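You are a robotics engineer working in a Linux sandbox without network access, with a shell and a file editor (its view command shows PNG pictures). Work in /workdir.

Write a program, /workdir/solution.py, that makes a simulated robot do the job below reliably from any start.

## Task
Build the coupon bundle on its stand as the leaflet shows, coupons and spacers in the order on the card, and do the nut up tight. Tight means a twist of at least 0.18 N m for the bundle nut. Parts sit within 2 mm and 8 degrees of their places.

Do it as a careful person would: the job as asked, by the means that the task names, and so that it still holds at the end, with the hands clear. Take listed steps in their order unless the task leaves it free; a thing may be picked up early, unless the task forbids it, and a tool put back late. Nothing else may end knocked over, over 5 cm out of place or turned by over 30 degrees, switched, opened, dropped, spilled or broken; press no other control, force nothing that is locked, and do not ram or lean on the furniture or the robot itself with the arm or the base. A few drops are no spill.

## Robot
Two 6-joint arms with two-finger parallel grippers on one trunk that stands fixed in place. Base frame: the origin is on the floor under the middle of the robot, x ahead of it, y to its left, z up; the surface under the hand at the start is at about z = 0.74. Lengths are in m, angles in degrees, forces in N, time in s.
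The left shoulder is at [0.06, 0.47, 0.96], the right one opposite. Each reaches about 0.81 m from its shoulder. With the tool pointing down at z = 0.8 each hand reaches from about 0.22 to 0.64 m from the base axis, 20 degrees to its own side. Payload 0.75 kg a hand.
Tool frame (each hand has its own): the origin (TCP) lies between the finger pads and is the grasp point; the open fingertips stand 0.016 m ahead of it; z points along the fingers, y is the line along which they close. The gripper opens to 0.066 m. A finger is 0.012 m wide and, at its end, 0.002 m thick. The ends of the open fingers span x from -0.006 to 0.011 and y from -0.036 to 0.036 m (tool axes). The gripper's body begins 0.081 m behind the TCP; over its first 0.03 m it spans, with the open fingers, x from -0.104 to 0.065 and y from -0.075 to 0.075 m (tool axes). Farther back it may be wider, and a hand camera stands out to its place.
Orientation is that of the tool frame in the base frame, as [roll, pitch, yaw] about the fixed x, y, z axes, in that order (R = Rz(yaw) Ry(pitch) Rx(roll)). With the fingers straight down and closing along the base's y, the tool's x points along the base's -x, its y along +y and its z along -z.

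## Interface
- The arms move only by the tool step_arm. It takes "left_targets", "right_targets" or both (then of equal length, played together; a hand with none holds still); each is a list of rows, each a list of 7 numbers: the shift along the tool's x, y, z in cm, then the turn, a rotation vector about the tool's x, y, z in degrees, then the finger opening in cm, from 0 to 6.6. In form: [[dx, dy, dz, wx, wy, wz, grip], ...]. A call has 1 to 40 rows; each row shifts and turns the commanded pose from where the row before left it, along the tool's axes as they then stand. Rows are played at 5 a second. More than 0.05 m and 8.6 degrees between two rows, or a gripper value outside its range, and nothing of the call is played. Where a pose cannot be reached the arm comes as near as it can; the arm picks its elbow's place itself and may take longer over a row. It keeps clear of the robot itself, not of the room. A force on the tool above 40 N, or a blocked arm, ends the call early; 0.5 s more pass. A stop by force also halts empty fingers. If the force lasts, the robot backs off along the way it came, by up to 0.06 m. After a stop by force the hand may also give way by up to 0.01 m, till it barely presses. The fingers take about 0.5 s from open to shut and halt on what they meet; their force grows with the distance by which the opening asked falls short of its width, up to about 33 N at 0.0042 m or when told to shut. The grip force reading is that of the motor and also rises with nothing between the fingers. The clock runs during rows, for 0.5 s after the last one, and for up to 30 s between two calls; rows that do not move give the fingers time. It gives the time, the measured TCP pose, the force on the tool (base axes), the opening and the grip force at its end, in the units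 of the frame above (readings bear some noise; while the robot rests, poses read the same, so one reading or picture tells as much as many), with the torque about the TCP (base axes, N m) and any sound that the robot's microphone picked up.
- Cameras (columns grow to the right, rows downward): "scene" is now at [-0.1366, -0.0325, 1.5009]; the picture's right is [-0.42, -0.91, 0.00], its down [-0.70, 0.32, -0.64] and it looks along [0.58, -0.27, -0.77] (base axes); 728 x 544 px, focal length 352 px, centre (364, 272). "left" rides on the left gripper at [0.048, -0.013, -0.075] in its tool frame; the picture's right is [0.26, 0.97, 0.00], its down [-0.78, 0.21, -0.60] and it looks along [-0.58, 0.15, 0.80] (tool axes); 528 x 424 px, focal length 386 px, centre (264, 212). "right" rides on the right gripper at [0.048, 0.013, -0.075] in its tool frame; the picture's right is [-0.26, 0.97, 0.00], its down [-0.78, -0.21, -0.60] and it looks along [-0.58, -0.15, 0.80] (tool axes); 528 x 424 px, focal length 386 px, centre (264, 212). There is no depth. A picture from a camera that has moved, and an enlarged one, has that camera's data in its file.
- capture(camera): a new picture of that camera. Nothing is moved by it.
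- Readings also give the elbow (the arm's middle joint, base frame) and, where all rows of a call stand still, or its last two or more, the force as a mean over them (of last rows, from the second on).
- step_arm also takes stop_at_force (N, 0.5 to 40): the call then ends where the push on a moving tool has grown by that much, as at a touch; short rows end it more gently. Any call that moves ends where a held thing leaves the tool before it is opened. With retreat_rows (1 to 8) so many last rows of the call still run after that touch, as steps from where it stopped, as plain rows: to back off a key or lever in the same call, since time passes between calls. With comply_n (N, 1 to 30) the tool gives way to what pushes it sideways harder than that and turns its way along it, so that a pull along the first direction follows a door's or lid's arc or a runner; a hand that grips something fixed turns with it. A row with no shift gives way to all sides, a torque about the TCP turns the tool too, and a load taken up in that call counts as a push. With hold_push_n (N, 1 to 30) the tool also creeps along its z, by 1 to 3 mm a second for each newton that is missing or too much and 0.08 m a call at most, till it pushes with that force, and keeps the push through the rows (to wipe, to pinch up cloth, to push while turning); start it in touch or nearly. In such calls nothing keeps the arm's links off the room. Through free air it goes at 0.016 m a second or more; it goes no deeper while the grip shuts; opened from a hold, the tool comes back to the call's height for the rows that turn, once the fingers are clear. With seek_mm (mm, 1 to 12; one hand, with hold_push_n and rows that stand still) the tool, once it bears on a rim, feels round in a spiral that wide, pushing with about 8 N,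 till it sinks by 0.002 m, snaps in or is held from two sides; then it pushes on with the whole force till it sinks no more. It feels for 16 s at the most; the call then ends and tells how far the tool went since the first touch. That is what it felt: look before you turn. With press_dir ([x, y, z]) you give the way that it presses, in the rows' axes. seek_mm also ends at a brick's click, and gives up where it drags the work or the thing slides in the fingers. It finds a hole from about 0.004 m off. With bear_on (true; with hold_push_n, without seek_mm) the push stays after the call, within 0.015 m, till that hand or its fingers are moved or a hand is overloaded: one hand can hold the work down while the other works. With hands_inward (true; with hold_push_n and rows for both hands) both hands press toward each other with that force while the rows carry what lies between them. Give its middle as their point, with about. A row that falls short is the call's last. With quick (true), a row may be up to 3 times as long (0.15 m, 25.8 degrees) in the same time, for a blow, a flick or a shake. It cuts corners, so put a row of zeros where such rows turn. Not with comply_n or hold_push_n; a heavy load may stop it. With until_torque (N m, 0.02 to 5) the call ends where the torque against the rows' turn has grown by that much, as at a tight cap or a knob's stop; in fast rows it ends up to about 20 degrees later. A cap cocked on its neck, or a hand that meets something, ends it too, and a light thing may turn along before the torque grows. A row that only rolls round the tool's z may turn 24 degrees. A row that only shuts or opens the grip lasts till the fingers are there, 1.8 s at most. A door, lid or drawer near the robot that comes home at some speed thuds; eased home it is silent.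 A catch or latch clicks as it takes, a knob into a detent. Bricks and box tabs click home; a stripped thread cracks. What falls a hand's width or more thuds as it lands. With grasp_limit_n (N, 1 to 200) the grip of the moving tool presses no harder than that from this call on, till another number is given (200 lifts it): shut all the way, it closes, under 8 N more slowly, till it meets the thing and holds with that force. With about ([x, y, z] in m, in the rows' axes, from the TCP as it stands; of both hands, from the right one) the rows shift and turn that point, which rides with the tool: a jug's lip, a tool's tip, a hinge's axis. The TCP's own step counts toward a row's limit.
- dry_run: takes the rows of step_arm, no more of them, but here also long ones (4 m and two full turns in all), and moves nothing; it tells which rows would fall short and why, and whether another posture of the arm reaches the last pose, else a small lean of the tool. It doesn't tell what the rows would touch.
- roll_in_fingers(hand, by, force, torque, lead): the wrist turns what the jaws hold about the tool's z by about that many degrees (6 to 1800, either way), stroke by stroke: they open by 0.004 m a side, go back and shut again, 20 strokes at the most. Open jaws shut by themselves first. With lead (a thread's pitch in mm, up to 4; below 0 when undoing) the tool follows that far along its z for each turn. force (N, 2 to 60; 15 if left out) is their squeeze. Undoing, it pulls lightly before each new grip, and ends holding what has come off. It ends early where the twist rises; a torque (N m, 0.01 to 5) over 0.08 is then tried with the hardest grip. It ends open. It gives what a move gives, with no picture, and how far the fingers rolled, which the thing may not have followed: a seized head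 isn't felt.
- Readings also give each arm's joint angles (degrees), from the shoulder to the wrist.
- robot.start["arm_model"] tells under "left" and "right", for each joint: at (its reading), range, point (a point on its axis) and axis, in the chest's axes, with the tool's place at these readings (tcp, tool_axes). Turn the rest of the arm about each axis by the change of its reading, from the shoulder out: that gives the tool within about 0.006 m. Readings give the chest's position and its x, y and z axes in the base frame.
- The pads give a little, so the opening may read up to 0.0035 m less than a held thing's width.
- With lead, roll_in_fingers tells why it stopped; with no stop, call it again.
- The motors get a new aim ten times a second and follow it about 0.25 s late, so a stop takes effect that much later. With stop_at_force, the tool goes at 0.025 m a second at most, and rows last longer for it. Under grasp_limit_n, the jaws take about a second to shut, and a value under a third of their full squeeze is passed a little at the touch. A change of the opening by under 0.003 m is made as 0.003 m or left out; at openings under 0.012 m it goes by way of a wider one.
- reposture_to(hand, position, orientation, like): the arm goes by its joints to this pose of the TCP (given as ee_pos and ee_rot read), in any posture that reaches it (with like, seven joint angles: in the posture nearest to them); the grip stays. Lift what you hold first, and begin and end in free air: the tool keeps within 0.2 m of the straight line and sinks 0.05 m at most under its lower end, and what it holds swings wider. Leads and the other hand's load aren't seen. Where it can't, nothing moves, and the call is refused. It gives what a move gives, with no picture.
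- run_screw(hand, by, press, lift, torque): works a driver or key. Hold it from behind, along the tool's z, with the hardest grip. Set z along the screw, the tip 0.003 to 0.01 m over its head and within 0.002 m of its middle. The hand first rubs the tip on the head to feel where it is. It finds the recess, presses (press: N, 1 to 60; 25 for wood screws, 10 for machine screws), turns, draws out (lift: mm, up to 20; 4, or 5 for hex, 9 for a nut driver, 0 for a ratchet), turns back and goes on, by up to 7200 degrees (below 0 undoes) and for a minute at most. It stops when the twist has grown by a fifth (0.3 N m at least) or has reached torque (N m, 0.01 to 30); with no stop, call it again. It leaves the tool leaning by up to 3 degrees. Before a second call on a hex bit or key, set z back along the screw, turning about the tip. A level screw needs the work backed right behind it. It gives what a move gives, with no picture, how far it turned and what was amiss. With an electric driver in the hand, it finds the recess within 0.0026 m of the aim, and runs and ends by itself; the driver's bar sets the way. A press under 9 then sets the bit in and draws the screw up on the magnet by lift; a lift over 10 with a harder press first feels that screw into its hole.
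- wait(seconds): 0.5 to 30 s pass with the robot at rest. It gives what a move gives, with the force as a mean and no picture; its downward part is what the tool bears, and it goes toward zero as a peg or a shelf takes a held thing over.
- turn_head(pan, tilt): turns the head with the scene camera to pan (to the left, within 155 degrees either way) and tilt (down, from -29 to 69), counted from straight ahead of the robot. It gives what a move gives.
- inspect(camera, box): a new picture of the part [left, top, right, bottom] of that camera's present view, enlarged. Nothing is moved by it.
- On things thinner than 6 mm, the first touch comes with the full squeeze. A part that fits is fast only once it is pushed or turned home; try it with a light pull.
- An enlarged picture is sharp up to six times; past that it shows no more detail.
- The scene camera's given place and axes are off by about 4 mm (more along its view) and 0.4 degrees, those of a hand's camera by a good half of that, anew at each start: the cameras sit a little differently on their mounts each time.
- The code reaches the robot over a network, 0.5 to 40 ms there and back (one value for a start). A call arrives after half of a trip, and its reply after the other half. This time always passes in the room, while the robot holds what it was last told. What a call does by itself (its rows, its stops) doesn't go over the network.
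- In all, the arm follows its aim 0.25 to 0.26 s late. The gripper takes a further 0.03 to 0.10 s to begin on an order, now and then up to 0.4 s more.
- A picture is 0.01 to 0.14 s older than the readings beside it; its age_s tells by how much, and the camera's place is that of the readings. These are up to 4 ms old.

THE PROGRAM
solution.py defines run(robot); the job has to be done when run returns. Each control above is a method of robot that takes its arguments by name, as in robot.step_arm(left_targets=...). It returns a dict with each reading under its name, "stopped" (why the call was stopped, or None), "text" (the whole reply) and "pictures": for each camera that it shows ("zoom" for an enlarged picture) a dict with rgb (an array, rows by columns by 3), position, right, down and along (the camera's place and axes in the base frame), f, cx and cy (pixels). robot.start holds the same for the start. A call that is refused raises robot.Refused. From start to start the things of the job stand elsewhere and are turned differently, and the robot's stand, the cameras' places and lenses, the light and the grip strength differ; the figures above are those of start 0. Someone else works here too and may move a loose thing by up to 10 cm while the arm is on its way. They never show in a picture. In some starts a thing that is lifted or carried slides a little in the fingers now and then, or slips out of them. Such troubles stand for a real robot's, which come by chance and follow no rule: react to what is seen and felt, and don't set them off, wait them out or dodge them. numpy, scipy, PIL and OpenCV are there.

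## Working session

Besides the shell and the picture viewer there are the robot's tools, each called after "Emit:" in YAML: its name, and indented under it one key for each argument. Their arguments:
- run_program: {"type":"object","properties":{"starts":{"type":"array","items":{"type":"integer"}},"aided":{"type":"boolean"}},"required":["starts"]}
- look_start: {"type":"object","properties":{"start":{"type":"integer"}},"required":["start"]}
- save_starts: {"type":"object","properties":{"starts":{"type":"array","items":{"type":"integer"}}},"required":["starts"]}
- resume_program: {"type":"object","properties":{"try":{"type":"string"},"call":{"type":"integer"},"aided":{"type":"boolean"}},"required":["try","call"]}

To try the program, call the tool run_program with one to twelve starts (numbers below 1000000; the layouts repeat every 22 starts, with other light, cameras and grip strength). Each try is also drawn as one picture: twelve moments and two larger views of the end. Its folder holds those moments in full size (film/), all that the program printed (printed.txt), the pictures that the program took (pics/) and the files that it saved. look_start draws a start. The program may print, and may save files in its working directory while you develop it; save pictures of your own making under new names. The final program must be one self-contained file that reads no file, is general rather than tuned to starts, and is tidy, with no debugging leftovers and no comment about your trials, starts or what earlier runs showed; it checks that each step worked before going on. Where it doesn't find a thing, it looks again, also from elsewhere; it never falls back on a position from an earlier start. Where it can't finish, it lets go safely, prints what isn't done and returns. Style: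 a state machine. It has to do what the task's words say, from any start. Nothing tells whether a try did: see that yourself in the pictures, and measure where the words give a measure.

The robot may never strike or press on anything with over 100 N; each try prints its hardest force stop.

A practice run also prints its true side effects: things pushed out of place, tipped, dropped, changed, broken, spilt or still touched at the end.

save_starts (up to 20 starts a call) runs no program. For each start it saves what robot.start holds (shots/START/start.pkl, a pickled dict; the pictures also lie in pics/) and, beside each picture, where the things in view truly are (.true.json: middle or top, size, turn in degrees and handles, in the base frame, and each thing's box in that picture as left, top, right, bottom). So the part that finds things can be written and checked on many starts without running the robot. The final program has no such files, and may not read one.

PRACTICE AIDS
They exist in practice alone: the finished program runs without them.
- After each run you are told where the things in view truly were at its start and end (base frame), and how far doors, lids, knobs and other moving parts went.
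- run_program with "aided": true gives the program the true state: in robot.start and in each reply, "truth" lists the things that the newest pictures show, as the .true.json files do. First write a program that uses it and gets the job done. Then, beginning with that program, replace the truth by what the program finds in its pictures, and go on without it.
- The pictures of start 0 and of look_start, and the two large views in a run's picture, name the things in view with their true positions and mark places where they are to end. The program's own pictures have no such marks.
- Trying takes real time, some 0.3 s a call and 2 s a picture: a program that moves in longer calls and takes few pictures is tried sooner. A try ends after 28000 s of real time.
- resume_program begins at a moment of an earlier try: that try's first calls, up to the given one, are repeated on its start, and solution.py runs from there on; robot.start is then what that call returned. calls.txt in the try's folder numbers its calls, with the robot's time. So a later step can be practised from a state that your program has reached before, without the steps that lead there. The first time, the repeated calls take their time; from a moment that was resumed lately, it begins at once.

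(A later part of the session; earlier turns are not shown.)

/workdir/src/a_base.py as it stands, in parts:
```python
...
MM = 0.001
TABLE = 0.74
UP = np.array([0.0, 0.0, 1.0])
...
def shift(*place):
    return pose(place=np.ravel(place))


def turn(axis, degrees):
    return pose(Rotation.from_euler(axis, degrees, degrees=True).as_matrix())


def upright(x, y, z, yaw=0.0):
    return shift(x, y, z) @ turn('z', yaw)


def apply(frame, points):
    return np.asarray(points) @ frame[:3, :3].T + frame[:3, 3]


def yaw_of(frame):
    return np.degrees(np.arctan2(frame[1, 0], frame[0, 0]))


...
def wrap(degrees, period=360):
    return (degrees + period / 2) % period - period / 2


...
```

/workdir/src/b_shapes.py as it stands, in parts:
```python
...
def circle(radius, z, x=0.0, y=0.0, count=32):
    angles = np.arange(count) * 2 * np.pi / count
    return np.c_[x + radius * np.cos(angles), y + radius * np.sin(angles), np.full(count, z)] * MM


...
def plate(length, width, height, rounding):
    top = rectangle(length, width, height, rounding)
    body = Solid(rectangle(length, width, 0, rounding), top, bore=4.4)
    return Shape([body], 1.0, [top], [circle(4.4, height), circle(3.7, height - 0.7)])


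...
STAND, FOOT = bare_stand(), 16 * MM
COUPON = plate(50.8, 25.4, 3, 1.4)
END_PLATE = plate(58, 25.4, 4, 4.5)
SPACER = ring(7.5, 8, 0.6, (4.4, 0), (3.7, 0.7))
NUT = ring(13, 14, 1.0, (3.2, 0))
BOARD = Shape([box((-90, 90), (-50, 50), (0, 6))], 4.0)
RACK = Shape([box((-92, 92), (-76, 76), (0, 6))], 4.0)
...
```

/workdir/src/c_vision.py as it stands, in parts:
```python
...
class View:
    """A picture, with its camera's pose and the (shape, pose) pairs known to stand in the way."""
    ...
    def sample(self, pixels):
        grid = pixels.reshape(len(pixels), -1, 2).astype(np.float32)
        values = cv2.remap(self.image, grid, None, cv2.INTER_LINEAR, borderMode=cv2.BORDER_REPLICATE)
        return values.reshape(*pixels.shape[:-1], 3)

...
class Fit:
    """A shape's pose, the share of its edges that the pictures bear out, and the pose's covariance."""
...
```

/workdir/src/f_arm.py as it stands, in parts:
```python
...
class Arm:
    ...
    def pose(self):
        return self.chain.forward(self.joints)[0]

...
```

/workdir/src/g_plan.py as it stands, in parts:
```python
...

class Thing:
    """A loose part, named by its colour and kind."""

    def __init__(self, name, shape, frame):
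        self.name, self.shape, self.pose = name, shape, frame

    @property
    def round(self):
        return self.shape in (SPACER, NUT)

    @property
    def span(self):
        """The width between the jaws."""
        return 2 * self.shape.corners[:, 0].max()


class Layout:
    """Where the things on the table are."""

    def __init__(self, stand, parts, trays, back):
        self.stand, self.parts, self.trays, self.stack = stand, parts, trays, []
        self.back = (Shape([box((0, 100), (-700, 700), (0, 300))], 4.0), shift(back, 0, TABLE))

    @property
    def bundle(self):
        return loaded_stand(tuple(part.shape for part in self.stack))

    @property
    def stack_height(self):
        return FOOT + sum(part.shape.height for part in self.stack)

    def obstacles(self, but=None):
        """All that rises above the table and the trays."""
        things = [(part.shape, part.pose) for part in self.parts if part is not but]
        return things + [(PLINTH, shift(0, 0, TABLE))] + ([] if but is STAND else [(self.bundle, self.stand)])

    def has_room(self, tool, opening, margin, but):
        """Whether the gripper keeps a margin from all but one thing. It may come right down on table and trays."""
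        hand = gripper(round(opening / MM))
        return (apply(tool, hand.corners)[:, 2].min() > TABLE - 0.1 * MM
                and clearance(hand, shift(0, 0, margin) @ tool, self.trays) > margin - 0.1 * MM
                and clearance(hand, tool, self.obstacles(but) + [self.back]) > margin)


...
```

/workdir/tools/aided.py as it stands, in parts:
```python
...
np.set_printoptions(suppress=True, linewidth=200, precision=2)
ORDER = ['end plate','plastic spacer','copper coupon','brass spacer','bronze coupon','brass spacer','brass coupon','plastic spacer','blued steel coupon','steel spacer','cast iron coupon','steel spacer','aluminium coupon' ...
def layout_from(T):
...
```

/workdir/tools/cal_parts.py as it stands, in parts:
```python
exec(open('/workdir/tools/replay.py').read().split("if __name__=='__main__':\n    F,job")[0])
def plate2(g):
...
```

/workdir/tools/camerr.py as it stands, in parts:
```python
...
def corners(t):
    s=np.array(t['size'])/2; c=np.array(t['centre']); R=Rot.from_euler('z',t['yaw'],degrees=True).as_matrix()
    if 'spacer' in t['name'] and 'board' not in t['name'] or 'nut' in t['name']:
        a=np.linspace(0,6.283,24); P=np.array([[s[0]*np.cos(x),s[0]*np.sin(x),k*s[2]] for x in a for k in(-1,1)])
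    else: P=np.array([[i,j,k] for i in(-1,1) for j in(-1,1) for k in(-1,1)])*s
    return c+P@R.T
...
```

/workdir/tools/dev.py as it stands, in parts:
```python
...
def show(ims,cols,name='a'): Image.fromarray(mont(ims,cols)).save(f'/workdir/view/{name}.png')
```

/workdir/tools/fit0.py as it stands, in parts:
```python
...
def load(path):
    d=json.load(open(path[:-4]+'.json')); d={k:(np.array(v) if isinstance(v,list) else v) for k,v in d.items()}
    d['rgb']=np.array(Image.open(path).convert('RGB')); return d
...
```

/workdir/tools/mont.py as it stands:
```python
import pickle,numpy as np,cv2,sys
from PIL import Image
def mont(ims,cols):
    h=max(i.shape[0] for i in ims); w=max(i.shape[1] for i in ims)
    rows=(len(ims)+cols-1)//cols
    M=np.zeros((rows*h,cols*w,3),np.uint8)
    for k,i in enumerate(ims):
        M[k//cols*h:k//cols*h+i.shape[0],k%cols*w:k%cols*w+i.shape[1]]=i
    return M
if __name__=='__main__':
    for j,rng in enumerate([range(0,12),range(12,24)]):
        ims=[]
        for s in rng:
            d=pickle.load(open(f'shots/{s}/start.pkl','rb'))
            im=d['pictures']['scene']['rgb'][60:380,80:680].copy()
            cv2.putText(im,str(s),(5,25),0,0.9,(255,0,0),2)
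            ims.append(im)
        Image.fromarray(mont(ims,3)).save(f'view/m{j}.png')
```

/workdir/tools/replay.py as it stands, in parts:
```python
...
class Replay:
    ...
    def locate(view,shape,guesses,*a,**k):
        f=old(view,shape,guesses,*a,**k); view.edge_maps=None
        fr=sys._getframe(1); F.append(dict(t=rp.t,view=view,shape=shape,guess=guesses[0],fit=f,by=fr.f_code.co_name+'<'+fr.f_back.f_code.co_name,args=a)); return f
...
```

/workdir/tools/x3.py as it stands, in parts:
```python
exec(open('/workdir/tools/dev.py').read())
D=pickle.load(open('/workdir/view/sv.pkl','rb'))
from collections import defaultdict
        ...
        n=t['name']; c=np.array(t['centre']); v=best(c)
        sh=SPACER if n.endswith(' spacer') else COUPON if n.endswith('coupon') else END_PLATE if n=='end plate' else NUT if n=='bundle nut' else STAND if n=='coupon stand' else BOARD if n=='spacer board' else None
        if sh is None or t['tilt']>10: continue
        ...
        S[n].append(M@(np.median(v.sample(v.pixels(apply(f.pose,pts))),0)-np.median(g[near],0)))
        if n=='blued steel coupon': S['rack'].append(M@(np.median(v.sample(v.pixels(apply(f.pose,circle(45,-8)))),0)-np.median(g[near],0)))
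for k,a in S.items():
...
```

```bash
cd /workdir && cat > src/d_survey.py <<'EOF'


# ---------------------------------------------------------------- finding things on the table

# A tint is a colour's lightness, redness and yellowness, in logarithms and counted from the table's.
TINT = np.float32([[1 / 3, 1 / 3, 1 / 3], [1, -1, 0], [0.5, 0.5, -1]]).T
PLATE_TINTS = {'red': (-0.6, 0.89, 0.37), 'orange': (-0.49, 0.51, 0.63), 'brown': (-1.04, 0.28, 0.43), 'gold': (-0.27, 0.11, 0.72),
               'blue': (-0.73, -0.51, -0.88), 'black': (-1.41, -0.09, -0.25), 'silver': (0.13, -0.08, -0.21)}
SPACER_TINTS = {'white': (0.37, -0.07, -0.17), 'gold': (-0.33, 0.11, 0.67), 'grey': (-0.44, -0.1, -0.24)}
STAND_TINT, BOARD_TINT, RACK_TINT, PAPER_TINT = (-0.12, -0.09, -0.2), (-0.84, -0.11, -0.25), (-0.3, -0.33, -0.15), (0.3, -0.05, -0.13)
RIBS = 14 * MM
FLAT = (8, 8, 0.5, 0.5, 0.5, 6)


def unlike(tints, tint, lightness=0.35):
    return norm((np.asarray(tints) - tint) * [lightness, 1, 1], axis=-1)


def likest(tint, table):
    return min(table, key=lambda name: unlike(tint, table[name]))


def morph(mask, *steps):
    """Grows (by a positive number of pixels) or shrinks a mask, step by step."""
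    mask = mask.astype(np.uint8)
    for step in steps:
        disc = cv2.getStructuringElement(cv2.MORPH_ELLIPSE, (2 * abs(step) + 1,) * 2)
        mask = (cv2.dilate if step > 0 else cv2.erode)(mask, disc)
    return mask > 0


class Thing:
    """A loose part. A doubtful one was seen as a patch of colour, but its shape did not fit."""

    def __init__(self, name, shape, frame, doubtful=False):
        self.name, self.shape, self.pose, self.doubtful = name, shape, frame, doubtful

    @property
    def round(self):
        return self.shape in (SPACER, NUT)


class Overview:
    """The table from straight above, a millimetre to a pixel, joined from views that share an eye."""

    CORNER, SIZE = np.array([0.18, -0.76]), (680, 1300)

    def __init__(self, views):
        self.views, self.eye = views, views[0].eye
        self.x, self.y = np.meshgrid(*(start + MM * np.arange(size) for start, size in zip(self.CORNER, self.SIZE)))
        image, margin = np.zeros((*self.x.shape, 3), np.float32), np.zeros(self.x.shape)
        for view in views:
            pixels = view.pixels(np.dstack([self.x, self.y, np.full(self.x.shape, TABLE)]))
            inner = np.minimum(pixels, view.size - 1 - pixels).min(-1)
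            image[inner > margin] = view.sample(pixels)[inner > margin] @ TINT
            margin = np.maximum(margin, inner)
        image = cv2.GaussianBlur(image, (0, 0), 0.8)
        self.seen = morph((margin > 0) & ~self.covered(views[0].blockers), -4)
        self.ground = np.median(image[self.seen & (self.x < 0.62)], axis=0)
        bare = np.float32(self.seen & (unlike(image, self.ground, 0.1) < 0.08))[..., None]
        spread = lambda values: cv2.blur(cv2.blur(values, (81, 81)), (81, 81))
        self.tints = image - self.ground
        self.level = spread(self.tints * bare) / (spread(bare)[..., None] + 0.01)
        self.tints -= self.level
        self.bare = unlike(self.tints, 0, 0.1) < 0.1
        labels = cv2.connectedComponents(morph(~self.bare | ~self.seen, 3, -13, 10).astype(np.uint8))[1]
        self.beyond = np.isin(labels, np.r_[labels[0], labels[-1], labels[:, 0], labels[:, -1]]) & (labels > 0)

    def cells(self, points):
        """Where points show in the overview."""
        rays = np.atleast_2d(points) - self.eye
        return np.int32(np.round(((self.eye + rays * (TABLE - self.eye[2]) / rays[:, 2:].clip(None, -MM))[:, :2] - self.CORNER) / MM))

    def covered(self, things):
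        mask = np.zeros(self.x.shape, np.uint8)
        for shape, frame in things:
            for solid in shape.solids:
                cv2.fillConvexPoly(mask, cv2.convexHull(self.cells(apply(frame, solid.corners))), 1)
        return mask > 0

    def view_of(self, point):
        return max(self.views, key=lambda view: np.minimum(view.pixels(point), view.size - view.pixels(point)).min())

    def patches(self, mask, areas, height):
        """The middle and yaw of each patch whose area (in mm) is in a range, taken as lying at a height, and its outline."""
        for outline in cv2.findContours(np.uint8(mask), cv2.RETR_EXTERNAL, cv2.CHAIN_APPROX_SIMPLE)[0]:
            if areas[0] < cv2.contourArea(outline) < areas[1]:
                middle, (length, width), yaw = cv2.minAreaRect(outline)
                ray = np.r_[self.CORNER + MM * np.array(middle), TABLE] - self.eye
                x, y, _ = self.eye + ray * (1 + height / ray[2])
                yield upright(x, y, TABLE, yaw + 90 * (width > length)), outline

    def tint_at(self, points):
        view, (column, row) = self.view_of(points.mean(0)), self.cells(points.mean(0))[0].clip(0, np.subtract(self.SIZE, 1))
        return np.median(view.sample(view.pixels(points)), axis=0) @ TINT - self.ground - self.level[row, column]

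    def back(self):
        """For each y, the x at which whatever stands at the back of the table begins."""
        starts = np.where(self.beyond & self.seen & (self.x > 0.3), self.x, 1.0).min(1)
        return self.y[:, 0], np.where(starts > 0.45, starts, 1.0)

    def stand(self, shape):
        steel = morph((unlike(self.tints, STAND_TINT) < 0.1) & ~self.beyond, 4, -10, 6)
        fits = [locate(self.view_of(frame[:3, 3] + 0.05 * UP), shape, [frame @ turn('z', yaw) for yaw in range(0, 360, 12)], 0.025, FLAT, 6)
                for frame, _ in self.patches(steel, (1700, 9000), FOOT)]
        return max(fits, key=lambda fit: fit.score, default=Fit(None))

    def trays(self):
        dark = morph((unlike(self.tints, BOARD_TINT) < 0.1) & ~self.beyond, -15, 15)
        green = morph((unlike(self.tints, RACK_TINT, 0.1) < 0.12) & ~self.beyond, -1, 21, -20)
        return [(shape, frame) for shape, mask in ((BOARD, dark), (RACK, green))
                for frame, _ in self.patches(mask, (12000, 36000), shape.height / 2)]

    def plates(self, trays, hidden):
        for colour, tint in PLATE_TINTS.items():
            shape, name = (END_PLATE, 'red end plate') if colour == 'red' else (COUPON, f'{colour} coupon')
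            mask = morph((unlike(self.tints, tint) < 0.14) & ~hidden, 2, -5, 3)
            for frame, _ in self.patches(mask, (600, 2400), RIBS):
                height = RIBS if tray_under(trays, frame) is RACK else floor_height(trays, frame)
                fit = locate(self.view_of(frame[:3, 3]), shape, [shift(0, 0, height) @ frame], 0.018, FLAT)
                yield Thing(name, shape, fit.pose if fit.score > 0.5 else shift(0, 0, height) @ frame, fit.score <= 0.5)

    def rings(self, trays, hidden):
        """The spacers and the nut, from the patches that nothing else explains."""
        plain = self.bare | hidden
        for shape, frame in trays:
            alike = self.tints[..., 0] < -0.65 if shape is BOARD else unlike(self.tints, RACK_TINT, 0) < 0.2
            plain |= alike & morph(self.covered([(shape, frame)]), 10)
        for frame, outline in self.patches(morph(~plain, 2, -6, 4), (60, 1400), 0.006):
            shape = NUT if cv2.contourArea(outline) > 520 else SPACER
            guesses = [shift(0, 0, height) @ frame for height in {0, floor_height(trays, frame)}]
            fit = locate(self.view_of(frame[:3, 3]), shape, guesses, 0.01, FLAT)
            if fit.score > 0.5:
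                frame, tint = fit.pose, self.tint_at(apply(fit.pose, circle(5.8, shape.height / MM)))
            else:
                tints = self.tints[cv2.fillPoly(np.zeros(plain.shape, np.uint8), [outline], 1).astype(bool) & ~plain]
                tint = np.median(tints[tints[:, 0] >= np.percentile(tints[:, 0], 60)], axis=0)
            name = 'nut' if shape is NUT else f'{likest(tint, SPACER_TINTS)} spacer'
            yield Thing(name, shape, upright(*frame[:2, 3], TABLE + floor_height(trays, frame)), fit.score <= 0.5)

    def parts(self, trays, bundle):
        """All loose parts, given the trays and the stand as (shape, pose) pairs."""
        hidden = morph(self.beyond, 3) | morph(self.covered([bundle]), 3)
        plates = list(self.plates(trays, hidden))
        return plates + list(self.rings(trays, hidden | morph(self.covered([(plate.shape, plate.pose) for plate in plates]), 3)))


def tray_under(trays, frame):
    above = lambda shape, place: (np.abs(apply(inv(place), frame[:3, 3]))[:2] < shape.corners.max(0)[:2]).all()
    return next((shape for shape, place in trays if above(shape, place)), None)


def floor_height(trays, frame):
    return tray_under(trays, frame).height if tray_under(trays, frame) else 0.0
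EOF
python3 - <<'EOF'
import re
s=open('/workdir/src/g_plan.py').read()
a=s.index('class Thing:'); b=s.index('class Layout:')
s=s[:a]+s[b:]
open('/workdir/src/g_plan.py','w').write(s)
EOF
cat > tools/t_survey.py <<'EOF'
exec(open('/workdir/tools/dev.py').read())
D=pickle.load(open('/workdir/view/sv.pkl','rb'))
NAME={'end plate':'red end plate','plastic spacer':'white spacer','brass spacer':'gold spacer','steel spacer':'grey spacer','copper coupon':'orange coupon','bronze coupon':'brown coupon','brass coupon':'gold coupon','blued steel coupon':'blue coupon','cast iron coupon':'black coupon','aluminium coupon':'silver coupon','bundle nut':'nut'}
def draw(O,things,sc=.37,text=''):
    im=np.clip(np.exp((O.tints+O.level+O.ground)@inv(TINT))-12,0,255).astype(np.uint8); im[O.beyond]//=2
    im=np.ascontiguousarray(im)
    for sh,f,c in things: cv2.polylines(im,[cv2.convexHull(O.cells(apply(f,sh.corners)))],True,c,2)
    y,x=O.back(); cv2.polylines(im,[O.cells(np.c_[x,y,0*y+TABLE])],False,(255,0,255),3)
    im=cv2.resize(np.ascontiguousarray(im.transpose(1,0,2)[::-1,::-1]),None,fx=sc,fy=sc,interpolation=cv2.INTER_AREA); cv2.putText(im,text,(3,15),0,.5,(255,255,0)); return im
if __name__=='__main__':
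  ims=[]
  for lay in [int(a) for a in sys.argv[1:]] or range(22):
    P,T=D[lay]; t0=time.time(); O=Overview([View(p) for p in P[1:9]]); t1=time.time(); st=O.stand(STAND); trays=O.trays(); t2=time.time()
    ts=[t for t in T if t['name']=='coupon stand'][0]
    if st.pose is None: print(lay,'NO STAND'); st.pose=upright(*ts['centre'][:2],TABLE,ts['yaw'])
    parts=O.parts(trays,(STAND,st.pose)); bias=np.array(ts['centre'][:2])-st.pose[:2,3]; left=list(parts); E=[]; out=[]
    for t in T:
        if t['name'] not in NAME: continue
        c=[p for p in left if norm(p.pose[:2,3]+bias-t['centre'][:2])<0.022]
        if not c: out.append('MISS '+t['name']); continue
        p=c[0]; left.remove(p); E.append(norm(p.pose[:2,3]+bias-t['centre'][:2]))
        dz=p.pose[2,3]+p.shape.height/2-t['centre'][2]
        if p.name!=NAME[t['name']] or p.doubtful or abs(dz)>0.002 or (not p.round and abs(wrap(yaw_of(p.pose)-t['yaw'],180))>3): out.append(f"{t['name']}->{p.name} d{p.doubtful:d} tilt{t['tilt']} dz{dz*1000:.0f}")
    print(lay,'stand %.2f dyaw %.1f'%(st.score,wrap(yaw_of(st.pose)-ts['yaw'])),(bias*1000).round(),'trays',len(trays),'maxerr %.0f'%(1000*max(E)),out,[(p.name,p.doubtful,p.pose[:2,3].round(2)) for p in left],'t %.1f %.1f %.1f'%(t1-t0,t2-t1,time.time()-t2))
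    ims.append(draw(O,[(s,f,(0,255,255)) for s,f in trays+[(STAND,st.pose)]]+[(p.shape,p.pose,(255,0,0) if p.doubtful else (0,255,0)) for p in parts],.37 if len(sys.argv)<2 else .75,str(lay)))
  show(ims,4 if len(sys.argv)<2 else 2)
EOF
python3 tools/t_survey.py 2>&1 | cut -c1-330
```

```text
0 stand 0.67 dyaw 0.2 [ 2. -4.] trays 2 maxerr 9 ['MISS brass spacer'] [('grey spacer', np.True_, array([ 0.75, -0.72])), ('grey spacer', np.True_, array([ 0.47, -0.73]))] t 0.9 0.7 2.2
1 stand 0.78 dyaw 0.4 [-9. -1.] trays 2 maxerr 3 ['MISS steel spacer'] [('grey spacer', np.True_, array([ 0.82, -0.68]))] t 0.9 0.7 1.7
2 stand 0.68 dyaw 0.3 [-1. -5.] trays 2 maxerr 5 [] [('white spacer', np.True_, array([ 0.76, -0.72]))] t 0.8 0.6 2.3
3 stand 0.69 dyaw 0.2 [ 1. -0.] trays 2 maxerr 3 [] [('grey spacer', np.True_, array([ 0.81, -0.44]))] t 0.9 0.7 2.3
4 stand 0.58 dyaw -0.2 [ 4. -4.] trays 2 maxerr 5 ['MISS steel spacer'] [('grey spacer', np.True_, array([ 0.81, -0.58]))] t 0.8 0.6 2.0
5 stand 0.66 dyaw 0.5 [-3.  3.] trays 2 maxerr 5 [] [('white spacer', np.True_, array([ 0.84, -0.48]))] t 0.8 0.6 2.6
6 stand 0.71 dyaw -0.2 [-11.  -6.] trays 2 maxerr 4 ['MISS brass spacer'] [('white spacer', np.True_, array([ 0.78, -0.72])), ('white spacer', np.True_, array([ 0.85, -0.74]))] t 1.0 0.8 2.4
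7 stand 0.66 dyaw 0.1 [ 3. -7.] trays 2 maxerr 7 [] [('white spacer', np.True_, array([0.79, 0.26])), ('white spacer', np.True_, array([ 0.74, -0.43])), ('white spacer', np.True_, array([ 0.81, -0.47]))] t 0.8 0.6 2.3
8 stand 0.70 dyaw 0.6 [ 7. -4.] trays 2 maxerr 3 [] [('grey spacer', np.True_, array([ 0.81, -0.58])), ('grey spacer', np.True_, array([ 0.85, -0.61]))] t 0.8 0.6 2.4
9 stand 0.68 dyaw -0.6 [3. 6.] trays 2 maxerr 3 ['plastic spacer->white spacer d1 tilt39 dz-3'] [('silver coupon', np.True_, array([ 0.65, -0.74])), ('nut', np.False_, array([ 0.6 , -0.22])), ('grey spacer', np.True_, array([ 0.81, -0.7 ])), ('nut', np.True_, array([ 0.77, -0.75]))] t 0.8 0.6 2.3
10 stand 0.53 dyaw 0.5 [12. -0.] trays 2 maxerr 8 ['MISS brass spacer', 'MISS plastic spacer'] [('white spacer', np.True_, array([ 0.8 , -0.68]))] t 0.8 0.6 2.4
11 stand 0.67 dyaw -0.2 [-5. -1.] trays 2 maxerr 3 [] [('white spacer', np.True_, array([ 0.83, -0.53]))] t 0.9 0.7 2.5
12 stand 0.65 dyaw -0.1 [11. -2.] trays 2 maxerr 7 [] [('nut', np.False_, array([ 0.52, -0.56])), ('white spacer', np.True_, array([ 0.79, -0.68]))] t 0.7 0.6 2.0
13 stand 0.71 dyaw 0.0 [-1. -7.] trays 2 maxerr 4 [] [('white spacer', np.True_, array([ 0.75, -0.48])), ('white spacer', np.True_, array([ 0.83, -0.52])), ('white spacer', np.True_, array([ 0.81, -0.53]))] t 0.8 0.6 2.5
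14 stand 0.74 dyaw 0.1 [-4. 11.] trays 2 maxerr 4 ['MISS brass spacer'] [('nut', np.False_, array([ 0.32, -0.17])), ('white spacer', np.True_, array([ 0.76, -0.55])), ('white spacer', np.True_, array([ 0.83, -0.6 ])), ('grey spacer', np.True_, array([ 0.84, -0.62]))] t 0.9 0.7 2.5
15 stand 0.60 dyaw 0.2 [5. 2.] trays 2 maxerr 3 ['MISS brass spacer'] [('white spacer', np.True_, array([ 0.82, -0.53]))] t 0.9 0.8 2.3
16 stand 0.73 dyaw -0.5 [-9. -1.] trays 2 maxerr 4 ['MISS brass spacer', 'MISS steel spacer'] [('nut', np.False_, array([ 0.48, -0.49])), ('white spacer', np.True_, array([ 0.82, -0.69]))] t 0.9 0.7 2.3
17 stand 0.72 dyaw -0.1 [ 2. 10.] trays 2 maxerr 4 [] [('nut', np.False_, array([ 0.64, -0.26])), ('white spacer', np.True_, array([ 0.76, -0.55])), ('white spacer', np.True_, array([ 0.81, -0.6 ]))] t 0.8 0.7 2.2
18 stand 0.70 dyaw -0.0 [ 2. -0.] trays 2 maxerr 5 [] [('grey spacer', np.True_, array([ 0.76, -0.72]))] t 0.7 0.6 2.6
19 stand 0.65 dyaw 0.1 [ 6. -4.] trays 2 maxerr 4 [] [('white spacer', np.True_, array([ 0.81, -0.58]))] t 1.0 0.8 2.5
20 stand 0.78 dyaw 0.2 [-5.  5.] trays 2 maxerr 3 ['MISS brass spacer'] [('grey spacer', np.True_, array([ 0.77, -0.74]))] t 0.9 0.7 2.2
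21 stand 0.68 dyaw -0.3 [1. 2.] trays 2 maxerr 5 ['plastic spacer->white spacer d0 tilt0 dz-6'] [('grey spacer', np.True_, array([ 0.82, -0.59]))] t 0.8 0.7 2.6
```

View /workdir/view/a.png

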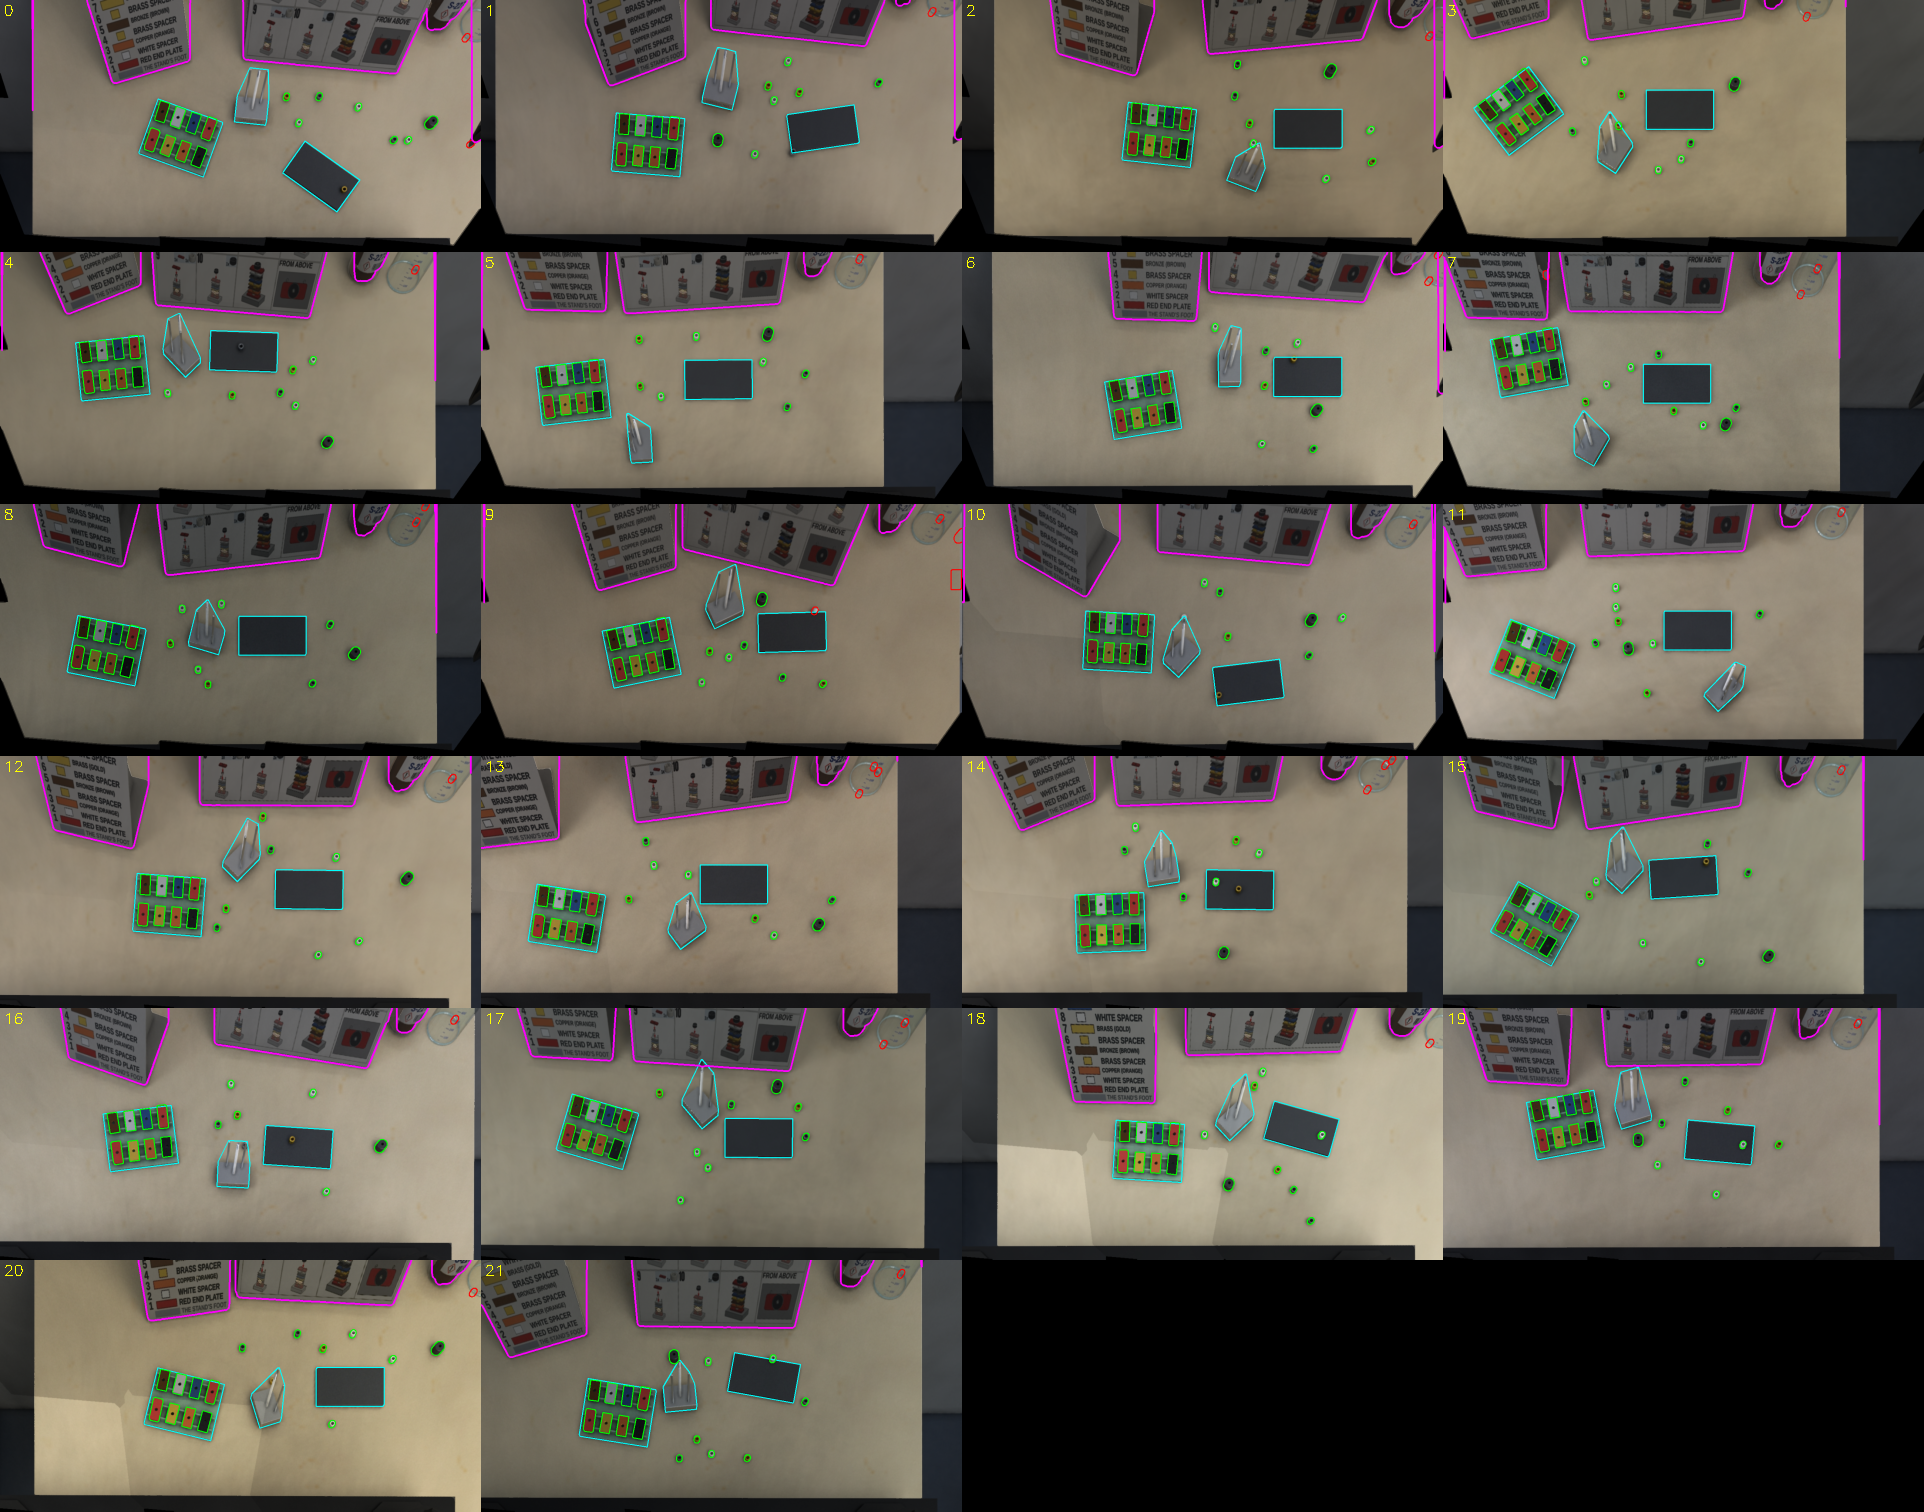

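```bash
cd /workdir && python3 - <<'EOF'
s=open('/workdir/src/d_survey.py').read()
s=s.replace('''        self.bare = unlike(self.tints, 0, 0.1) < 0.1
        labels = cv2.connectedComponents(morph(~self.bare | ~self.seen, 3, -13, 10).astype(np.uint8))[1]
''','''        self.oddness = unlike(self.tints, 0, 0.1)
        solid = morph((self.oddness > 0.1) | ~self.seen, 3, -13, 10)
        glassy = morph((unlike(self.tints, GLASS_TINT, 0.1) < self.oddness) & (self.x > 0.66), 5, -20, 15)
        labels = cv2.connectedComponents(np.uint8(solid | glassy & ~morph(solid, 20)))[1]
''')
s=s.replace("RIBS = 14","GLASS_TINT = (0, -0.06, -0.06)\nRIBS = 14")
s=s.replace('''        plain = self.bare | hidden
        for shape, frame in trays:
            alike = self.tints[..., 0] < -0.65 if shape is BOARD else unlike(self.tints, RACK_TINT, 0) < 0.2
            plain |= alike & morph(self.covered([(shape, frame)]), 10)
        for frame, outline in self.patches(morph(~plain, 2, -6, 4), (60, 1400), 0.006):
''','''        plain = (self.oddness < 0.1) | hidden
        for shape, frame in trays:
            area = self.covered([(shape, frame)])
            usual = np.median(self.tints[area & ~hidden], axis=0) if (area & ~hidden).any() else np.zeros(3)
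            alike = (unlike(self.tints, usual, 0) < 0.2) & ((shape is RACK) | (self.tints[..., 0] < usual[0] + 0.12))
            plain |= alike & morph(area, 10)
        for frame, outline in self.patches(morph(~plain, 5, -10, 5), (60, 1400), 0.006):
''')
s+='''

def read_card(view):
    """The parts' names from the foot up, read from the swatches between the card's two red bars, or None."""
    tints = view.image @ TINT
    bars = []
    for outline in cv2.findContours(np.uint8(morph(tints[..., 1] > 0.78, -1, 1)), cv2.RETR_EXTERNAL, cv2.CHAIN_APPROX_NONE)[0]:
        middle, (length, width), angle = cv2.minAreaRect(outline)
        angle = np.radians(wrap(angle + 90 * (width > length), 180))
        if max(length, width) > max(2.5 * min(length, width), 20):
            bars.append((np.array(middle), max(length, width) * np.array([np.cos(angle), np.sin(angle)])))
    for (low, low_bar), (high, high_bar) in itertools.permutations(bars, 2):
        if not 3.2 * norm(low_bar) < low[1] - high[1] < 7 * norm(high_bar):
            continue
        share = np.linspace(0, 1, 15)[:, None]
        share = share / norm(high_bar) / (share / norm(high_bar) + (1 - share) / norm(low_bar))
        middles, across = low + share * (high - low), low_bar + share * (high_bar - low_bar)
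        sample = lambda rows, *at: np.median([view.sample(middles[rows] + k * across[rows]) @ TINT for k in at], axis=0)
        paper = np.repeat(sample(slice(1, None, 2), -0.45, -0.35, 0.35, 0.45), [3] + [2] * 6, axis=0)
        swatches = sample(slice(None), -0.06, 0, 0.06) - paper + PAPER_TINT
        tables = [SPACER_TINTS if row % 2 else PLATE_TINTS for row in range(15)]
        colours = [likest(tint, table) for tint, table in zip(swatches, tables)]
        read_card.misfit = [unlike(tint, table[colour]) for tint, table, colour in zip(swatches, tables, colours)], swatches
        if all(unlike(tint, table[colour]) < 0.3 for tint, table, colour in zip(swatches, tables, colours)):
            return [f'{colour} spacer' if row % 2 else plate_name(colour) for row, colour in enumerate(colours)]
    return None


def plate_name(colour):
    return 'red end plate' if colour == 'red' else f'{colour} coupon'
'''
s=s.replace('''            shape, name = (END_PLATE, 'red end plate') if colour == 'red' else (COUPON, f'{colour} coupon')
''','''            shape = END_PLATE if colour == 'red' else COUPON
''').replace("yield Thing(name, shape, fit.pose if","yield Thing(plate_name(colour), shape, fit.pose if")
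open('/workdir/src/d_survey.py','w').write(s)
EOF
python3 tools/t_survey.py 2>&1 | sed 's/np\.//g; s/array//g' | cut -c1-230
cat > tools/t_card.py <<'EOF'
exec(open('/workdir/tools/dev.py').read())
D=pickle.load(open('/workdir/view/sv.pkl','rb')); S=[]
for lay in range(22):
    P,T=D[lay]; read_card.misfit=None
    for p in P[9:]:
        r=read_card(View(p))
        if r or read_card.misfit: break
    print(lay,r and ' '.join(n[:3] for n in r),read_card.misfit and np.max(read_card.misfit[0]).round(2)); 
    if read_card.misfit: S.append(read_card.misfit[1])
print(np.c_[np.median(S,0),np.std(S,0)].round(2))
EOF
python3 tools/t_card.py
```

```text
0 stand 0.67 dyaw 0.2 [ 2. -4.] trays 2 maxerr 9 [] [] t 1.0 0.7 2.5
1 stand 0.78 dyaw 0.4 [-9. -1.] trays 2 maxerr 3 ['steel spacer->grey spacer d1 tilt40 dz-3'] [] t 1.0 0.7 2.1
2 stand 0.68 dyaw 0.3 [-1. -5.] trays 2 maxerr 5 [] [] t 0.9 0.7 2.2
3 stand 0.69 dyaw 0.2 [ 1. -0.] trays 2 maxerr 3 [] [('grey spacer', True_, ([ 0.81, -0.44])), ('grey spacer', True_, ([ 0.85, -0.47]))] t 0.9 0.7 2.4
4 stand 0.58 dyaw -0.2 [ 4. -4.] trays 2 maxerr 5 [] [('grey spacer', True_, ([ 0.81, -0.58]))] t 0.9 0.7 2.5
5 stand 0.66 dyaw 0.5 [-3.  3.] trays 2 maxerr 5 [] [('nut', True_, ([ 0.83, -0.48]))] t 0.8 0.6 2.4
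6 stand 0.71 dyaw -0.2 [-11.  -6.] trays 2 maxerr 4 [] [('white spacer', True_, ([ 0.85, -0.74]))] t 0.9 0.6 2.3
7 stand 0.66 dyaw 0.1 [ 3. -7.] trays 2 maxerr 7 [] [('white spacer', True_, ([0.79, 0.26])), ('white spacer', True_, ([ 0.74, -0.43])), ('nut', True_, ([ 0.81, -0.47]))] t 0.9 0.6 2.5
8 stand 0.70 dyaw 0.6 [ 7. -4.] trays 2 maxerr 3 [] [('white spacer', True_, ([ 0.81, -0.58])), ('grey spacer', True_, ([ 0.85, -0.61]))] t 0.9 0.6 2.7
9 stand 0.68 dyaw -0.6 [3. 6.] trays 2 maxerr 3 ['plastic spacer->white spacer d1 tilt39 dz-3'] [('silver coupon', True_, ([ 0.65, -0.74])), ('nut', False_, ([ 0.6 , -0.22])), ('grey spacer', True_, ([ 0.81, -0.7 ])), ('white spac
10 stand 0.53 dyaw 0.5 [12. -0.] trays 2 maxerr 8 ['MISS plastic spacer'] [('grey spacer', True_, ([ 0.8 , -0.68]))] t 0.9 0.6 2.5
11 stand 0.67 dyaw -0.2 [-5. -1.] trays 2 maxerr 3 [] [('white spacer', True_, ([ 0.77, -0.49])), ('white spacer', True_, ([ 0.85, -0.5 ]))] t 1.0 0.7 2.6
12 stand 0.65 dyaw -0.1 [11. -2.] trays 2 maxerr 7 [] [('nut', False_, ([ 0.52, -0.56])), ('white spacer', True_, ([ 0.79, -0.68]))] t 0.9 0.7 2.2
13 stand 0.71 dyaw 0.0 [-1. -7.] trays 2 maxerr 4 [] [('nut', True_, ([ 0.82, -0.52]))] t 0.8 0.7 2.4
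14 stand 0.74 dyaw 0.1 [-4. 11.] trays 2 maxerr 4 [] [('nut', False_, ([ 0.32, -0.17])), ('white spacer', True_, ([ 0.85, -0.57]))] t 1.0 0.8 2.5
15 stand 0.60 dyaw 0.2 [5. 2.] trays 2 maxerr 4 [] [('nut', True_, ([ 0.82, -0.53]))] t 0.9 0.7 2.4
16 stand 0.73 dyaw -0.5 [-9. -1.] trays 2 maxerr 4 ['MISS steel spacer'] [('nut', False_, ([ 0.48, -0.49])), ('white spacer', True_, ([ 0.82, -0.69]))] t 0.9 0.7 2.3
17 stand 0.72 dyaw -0.1 [ 2. 10.] trays 2 maxerr 4 [] [('nut', False_, ([ 0.64, -0.26])), ('white spacer', True_, ([ 0.82, -0.6 ]))] t 0.8 0.6 2.0
18 stand 0.70 dyaw -0.0 [ 2. -0.] trays 2 maxerr 5 [] [] t 0.8 0.6 1.8
19 stand 0.65 dyaw 0.1 [ 6. -4.] trays 2 maxerr 4 [] [('white spacer', True_, ([ 0.81, -0.58]))] t 0.9 0.7 2.1
20 stand 0.78 dyaw 0.2 [-5.  5.] trays 2 maxerr 3 ['MISS brass spacer'] [] t 0.8 0.6 2.0
21 stand 0.68 dyaw -0.3 [1. 2.] trays 2 maxerr 5 ['plastic spacer->white spacer d0 tilt0 dz-6'] [('grey spacer', True_, ([ 0.81, -0.6 ]))] t 0.9 0.6 2.4
0 red whi ora gol bro gol gol whi blu gre bla gre sil whi red 0.28
1 red whi ora gol bro gol gol whi blu gre bla gre sil whi red 0.29
2 red whi ora gol bro gol gol whi blu gre bla gre sil whi red 0.27
3 red whi ora gol bro gol gol whi blu gre bla gre sil whi red 0.27
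4 red whi ora gol bro gol gol whi blu gre bla gre sil whi red 0.28
5 red whi ora gol bro gol gol whi blu gre bla gre sil whi red 0.29
6 red whi ora gol bro gol gol whi blu gre bla gre sil whi red 0.29
7 red whi ora gol bro gol gol whi blu gre bla gre sil whi red 0.28
8 red whi ora gol bro gol gol whi blu gre bla gre sil whi red 0.29
9 red whi ora gol bro gol gol whi blu gre bla gre sil whi red 0.28
10 red whi ora gol bro gol gol whi blu gre bla gre sil whi red 0.28
11 red whi ora gol bro gol gol whi blu gre bla gre sil whi red 0.29
12 red whi ora gol bro gol gol whi blu gre bla gre sil whi red 0.27
13 red whi ora gol bro gol gol whi blu gre bla gre sil whi red 0.28
14 red whi ora gol bro gol gol whi blu gre bla gre sil whi red 0.29
15 red whi ora gol bro gol gol whi blu gre bla gre sil whi red 0.29
16 red whi ora gol bro gol gol whi blu gre bla gre sil whi red 0.28
17 red whi ora gol bro gol gol whi blu gre bla gre sil whi red 0.29
18 red whi ora gol bro gol gol whi blu gre bla gre sil whi red 0.29
19 red whi ora gol bro gol gol whi blu gre bla gre sil whi red 0.3
20 red whi ora gol bro gol gol whi blu gre bla gre sil whi red 0.27
21 red whi ora gol bro gol gol whi blu gre bla gre sil whi red 0.28
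[[-0.48  0.85  0.35  0.01  0.01  0.01]
 [ 0.44 -0.07 -0.17  0.01  0.    0.01]
 [-0.19  0.46  0.51  0.01  0.01  0.01]
 [-0.    0.08  0.62  0.01  0.01  0.01]
 [-0.61  0.2   0.2   0.01  0.01  0.01]
 [-0.01  0.08  0.62  0.01  0.01  0.01]
 [-0.    0.08  0.62  0.01  0.01  0.01]
 [ 0.44 -0.06 -0.17  0.02  0.01  0.01]
 [-0.39 -0.38 -0.76  0.01  0.01  0.01]
 [-0.1  -0.11 -0.25  0.01  0.01  0.01]
 [-0.86 -0.07 -0.2   0.02  0.01  0.01]
 [-0.11 -0.11 -0.25  0.02  0.    0.01]
 [ 0.36 -0.08 -0.2   0.01  0.    0.01]
 [ 0.44 -0.07 -0.16  0.01  0.01  0.01]
 [-0.49  0.85  0.34  0.01  0.01  0.01]]
```

```bash
cd /workdir && python3 - <<'EOF'
s=open('/workdir/src/d_survey.py').read()
s=s.replace("        read_card.misfit = [unlike(tint, table[colour]) for tint, table, colour in zip(swatches, tables, colours)], swatches\n","")
s=s.replace("(0.3, -0.05, -0.13)","(0.05, -0.05, -0.11)").replace("< 0.3 for tint","< 0.36 for tint")
open('/workdir/src/d_survey.py','w').write(s)
EOF
cat > tools/x4.py <<'EOF'
exec(open('/workdir/tools/dev.py').read())
D=pickle.load(open('/workdir/view/sv.pkl','rb')); ims=[]
for lay in (3,4,5,7,12,16):
    O=Overview([View(p) for p in D[lay][0][1:9]]); f=lambda a:np.ascontiguousarray(a[:420,400:].transpose(1,0,2)[::-1,::-1])
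    t=O.tints; g=sum(norm(cv2.Sobel(t,-1,k,1-k,scale=1/8),axis=2) for k in(0,1))
    ims+=[f(np.clip(128+t*[300,1000,1000],0,255).astype(np.uint8)),f(np.dstack([np.clip(g*8000,0,255),O.beyond*150,0*g]).astype(np.uint8))]
show(ims,4)
EOF
python3 tools/x4.py
```

```text
(no output)
```

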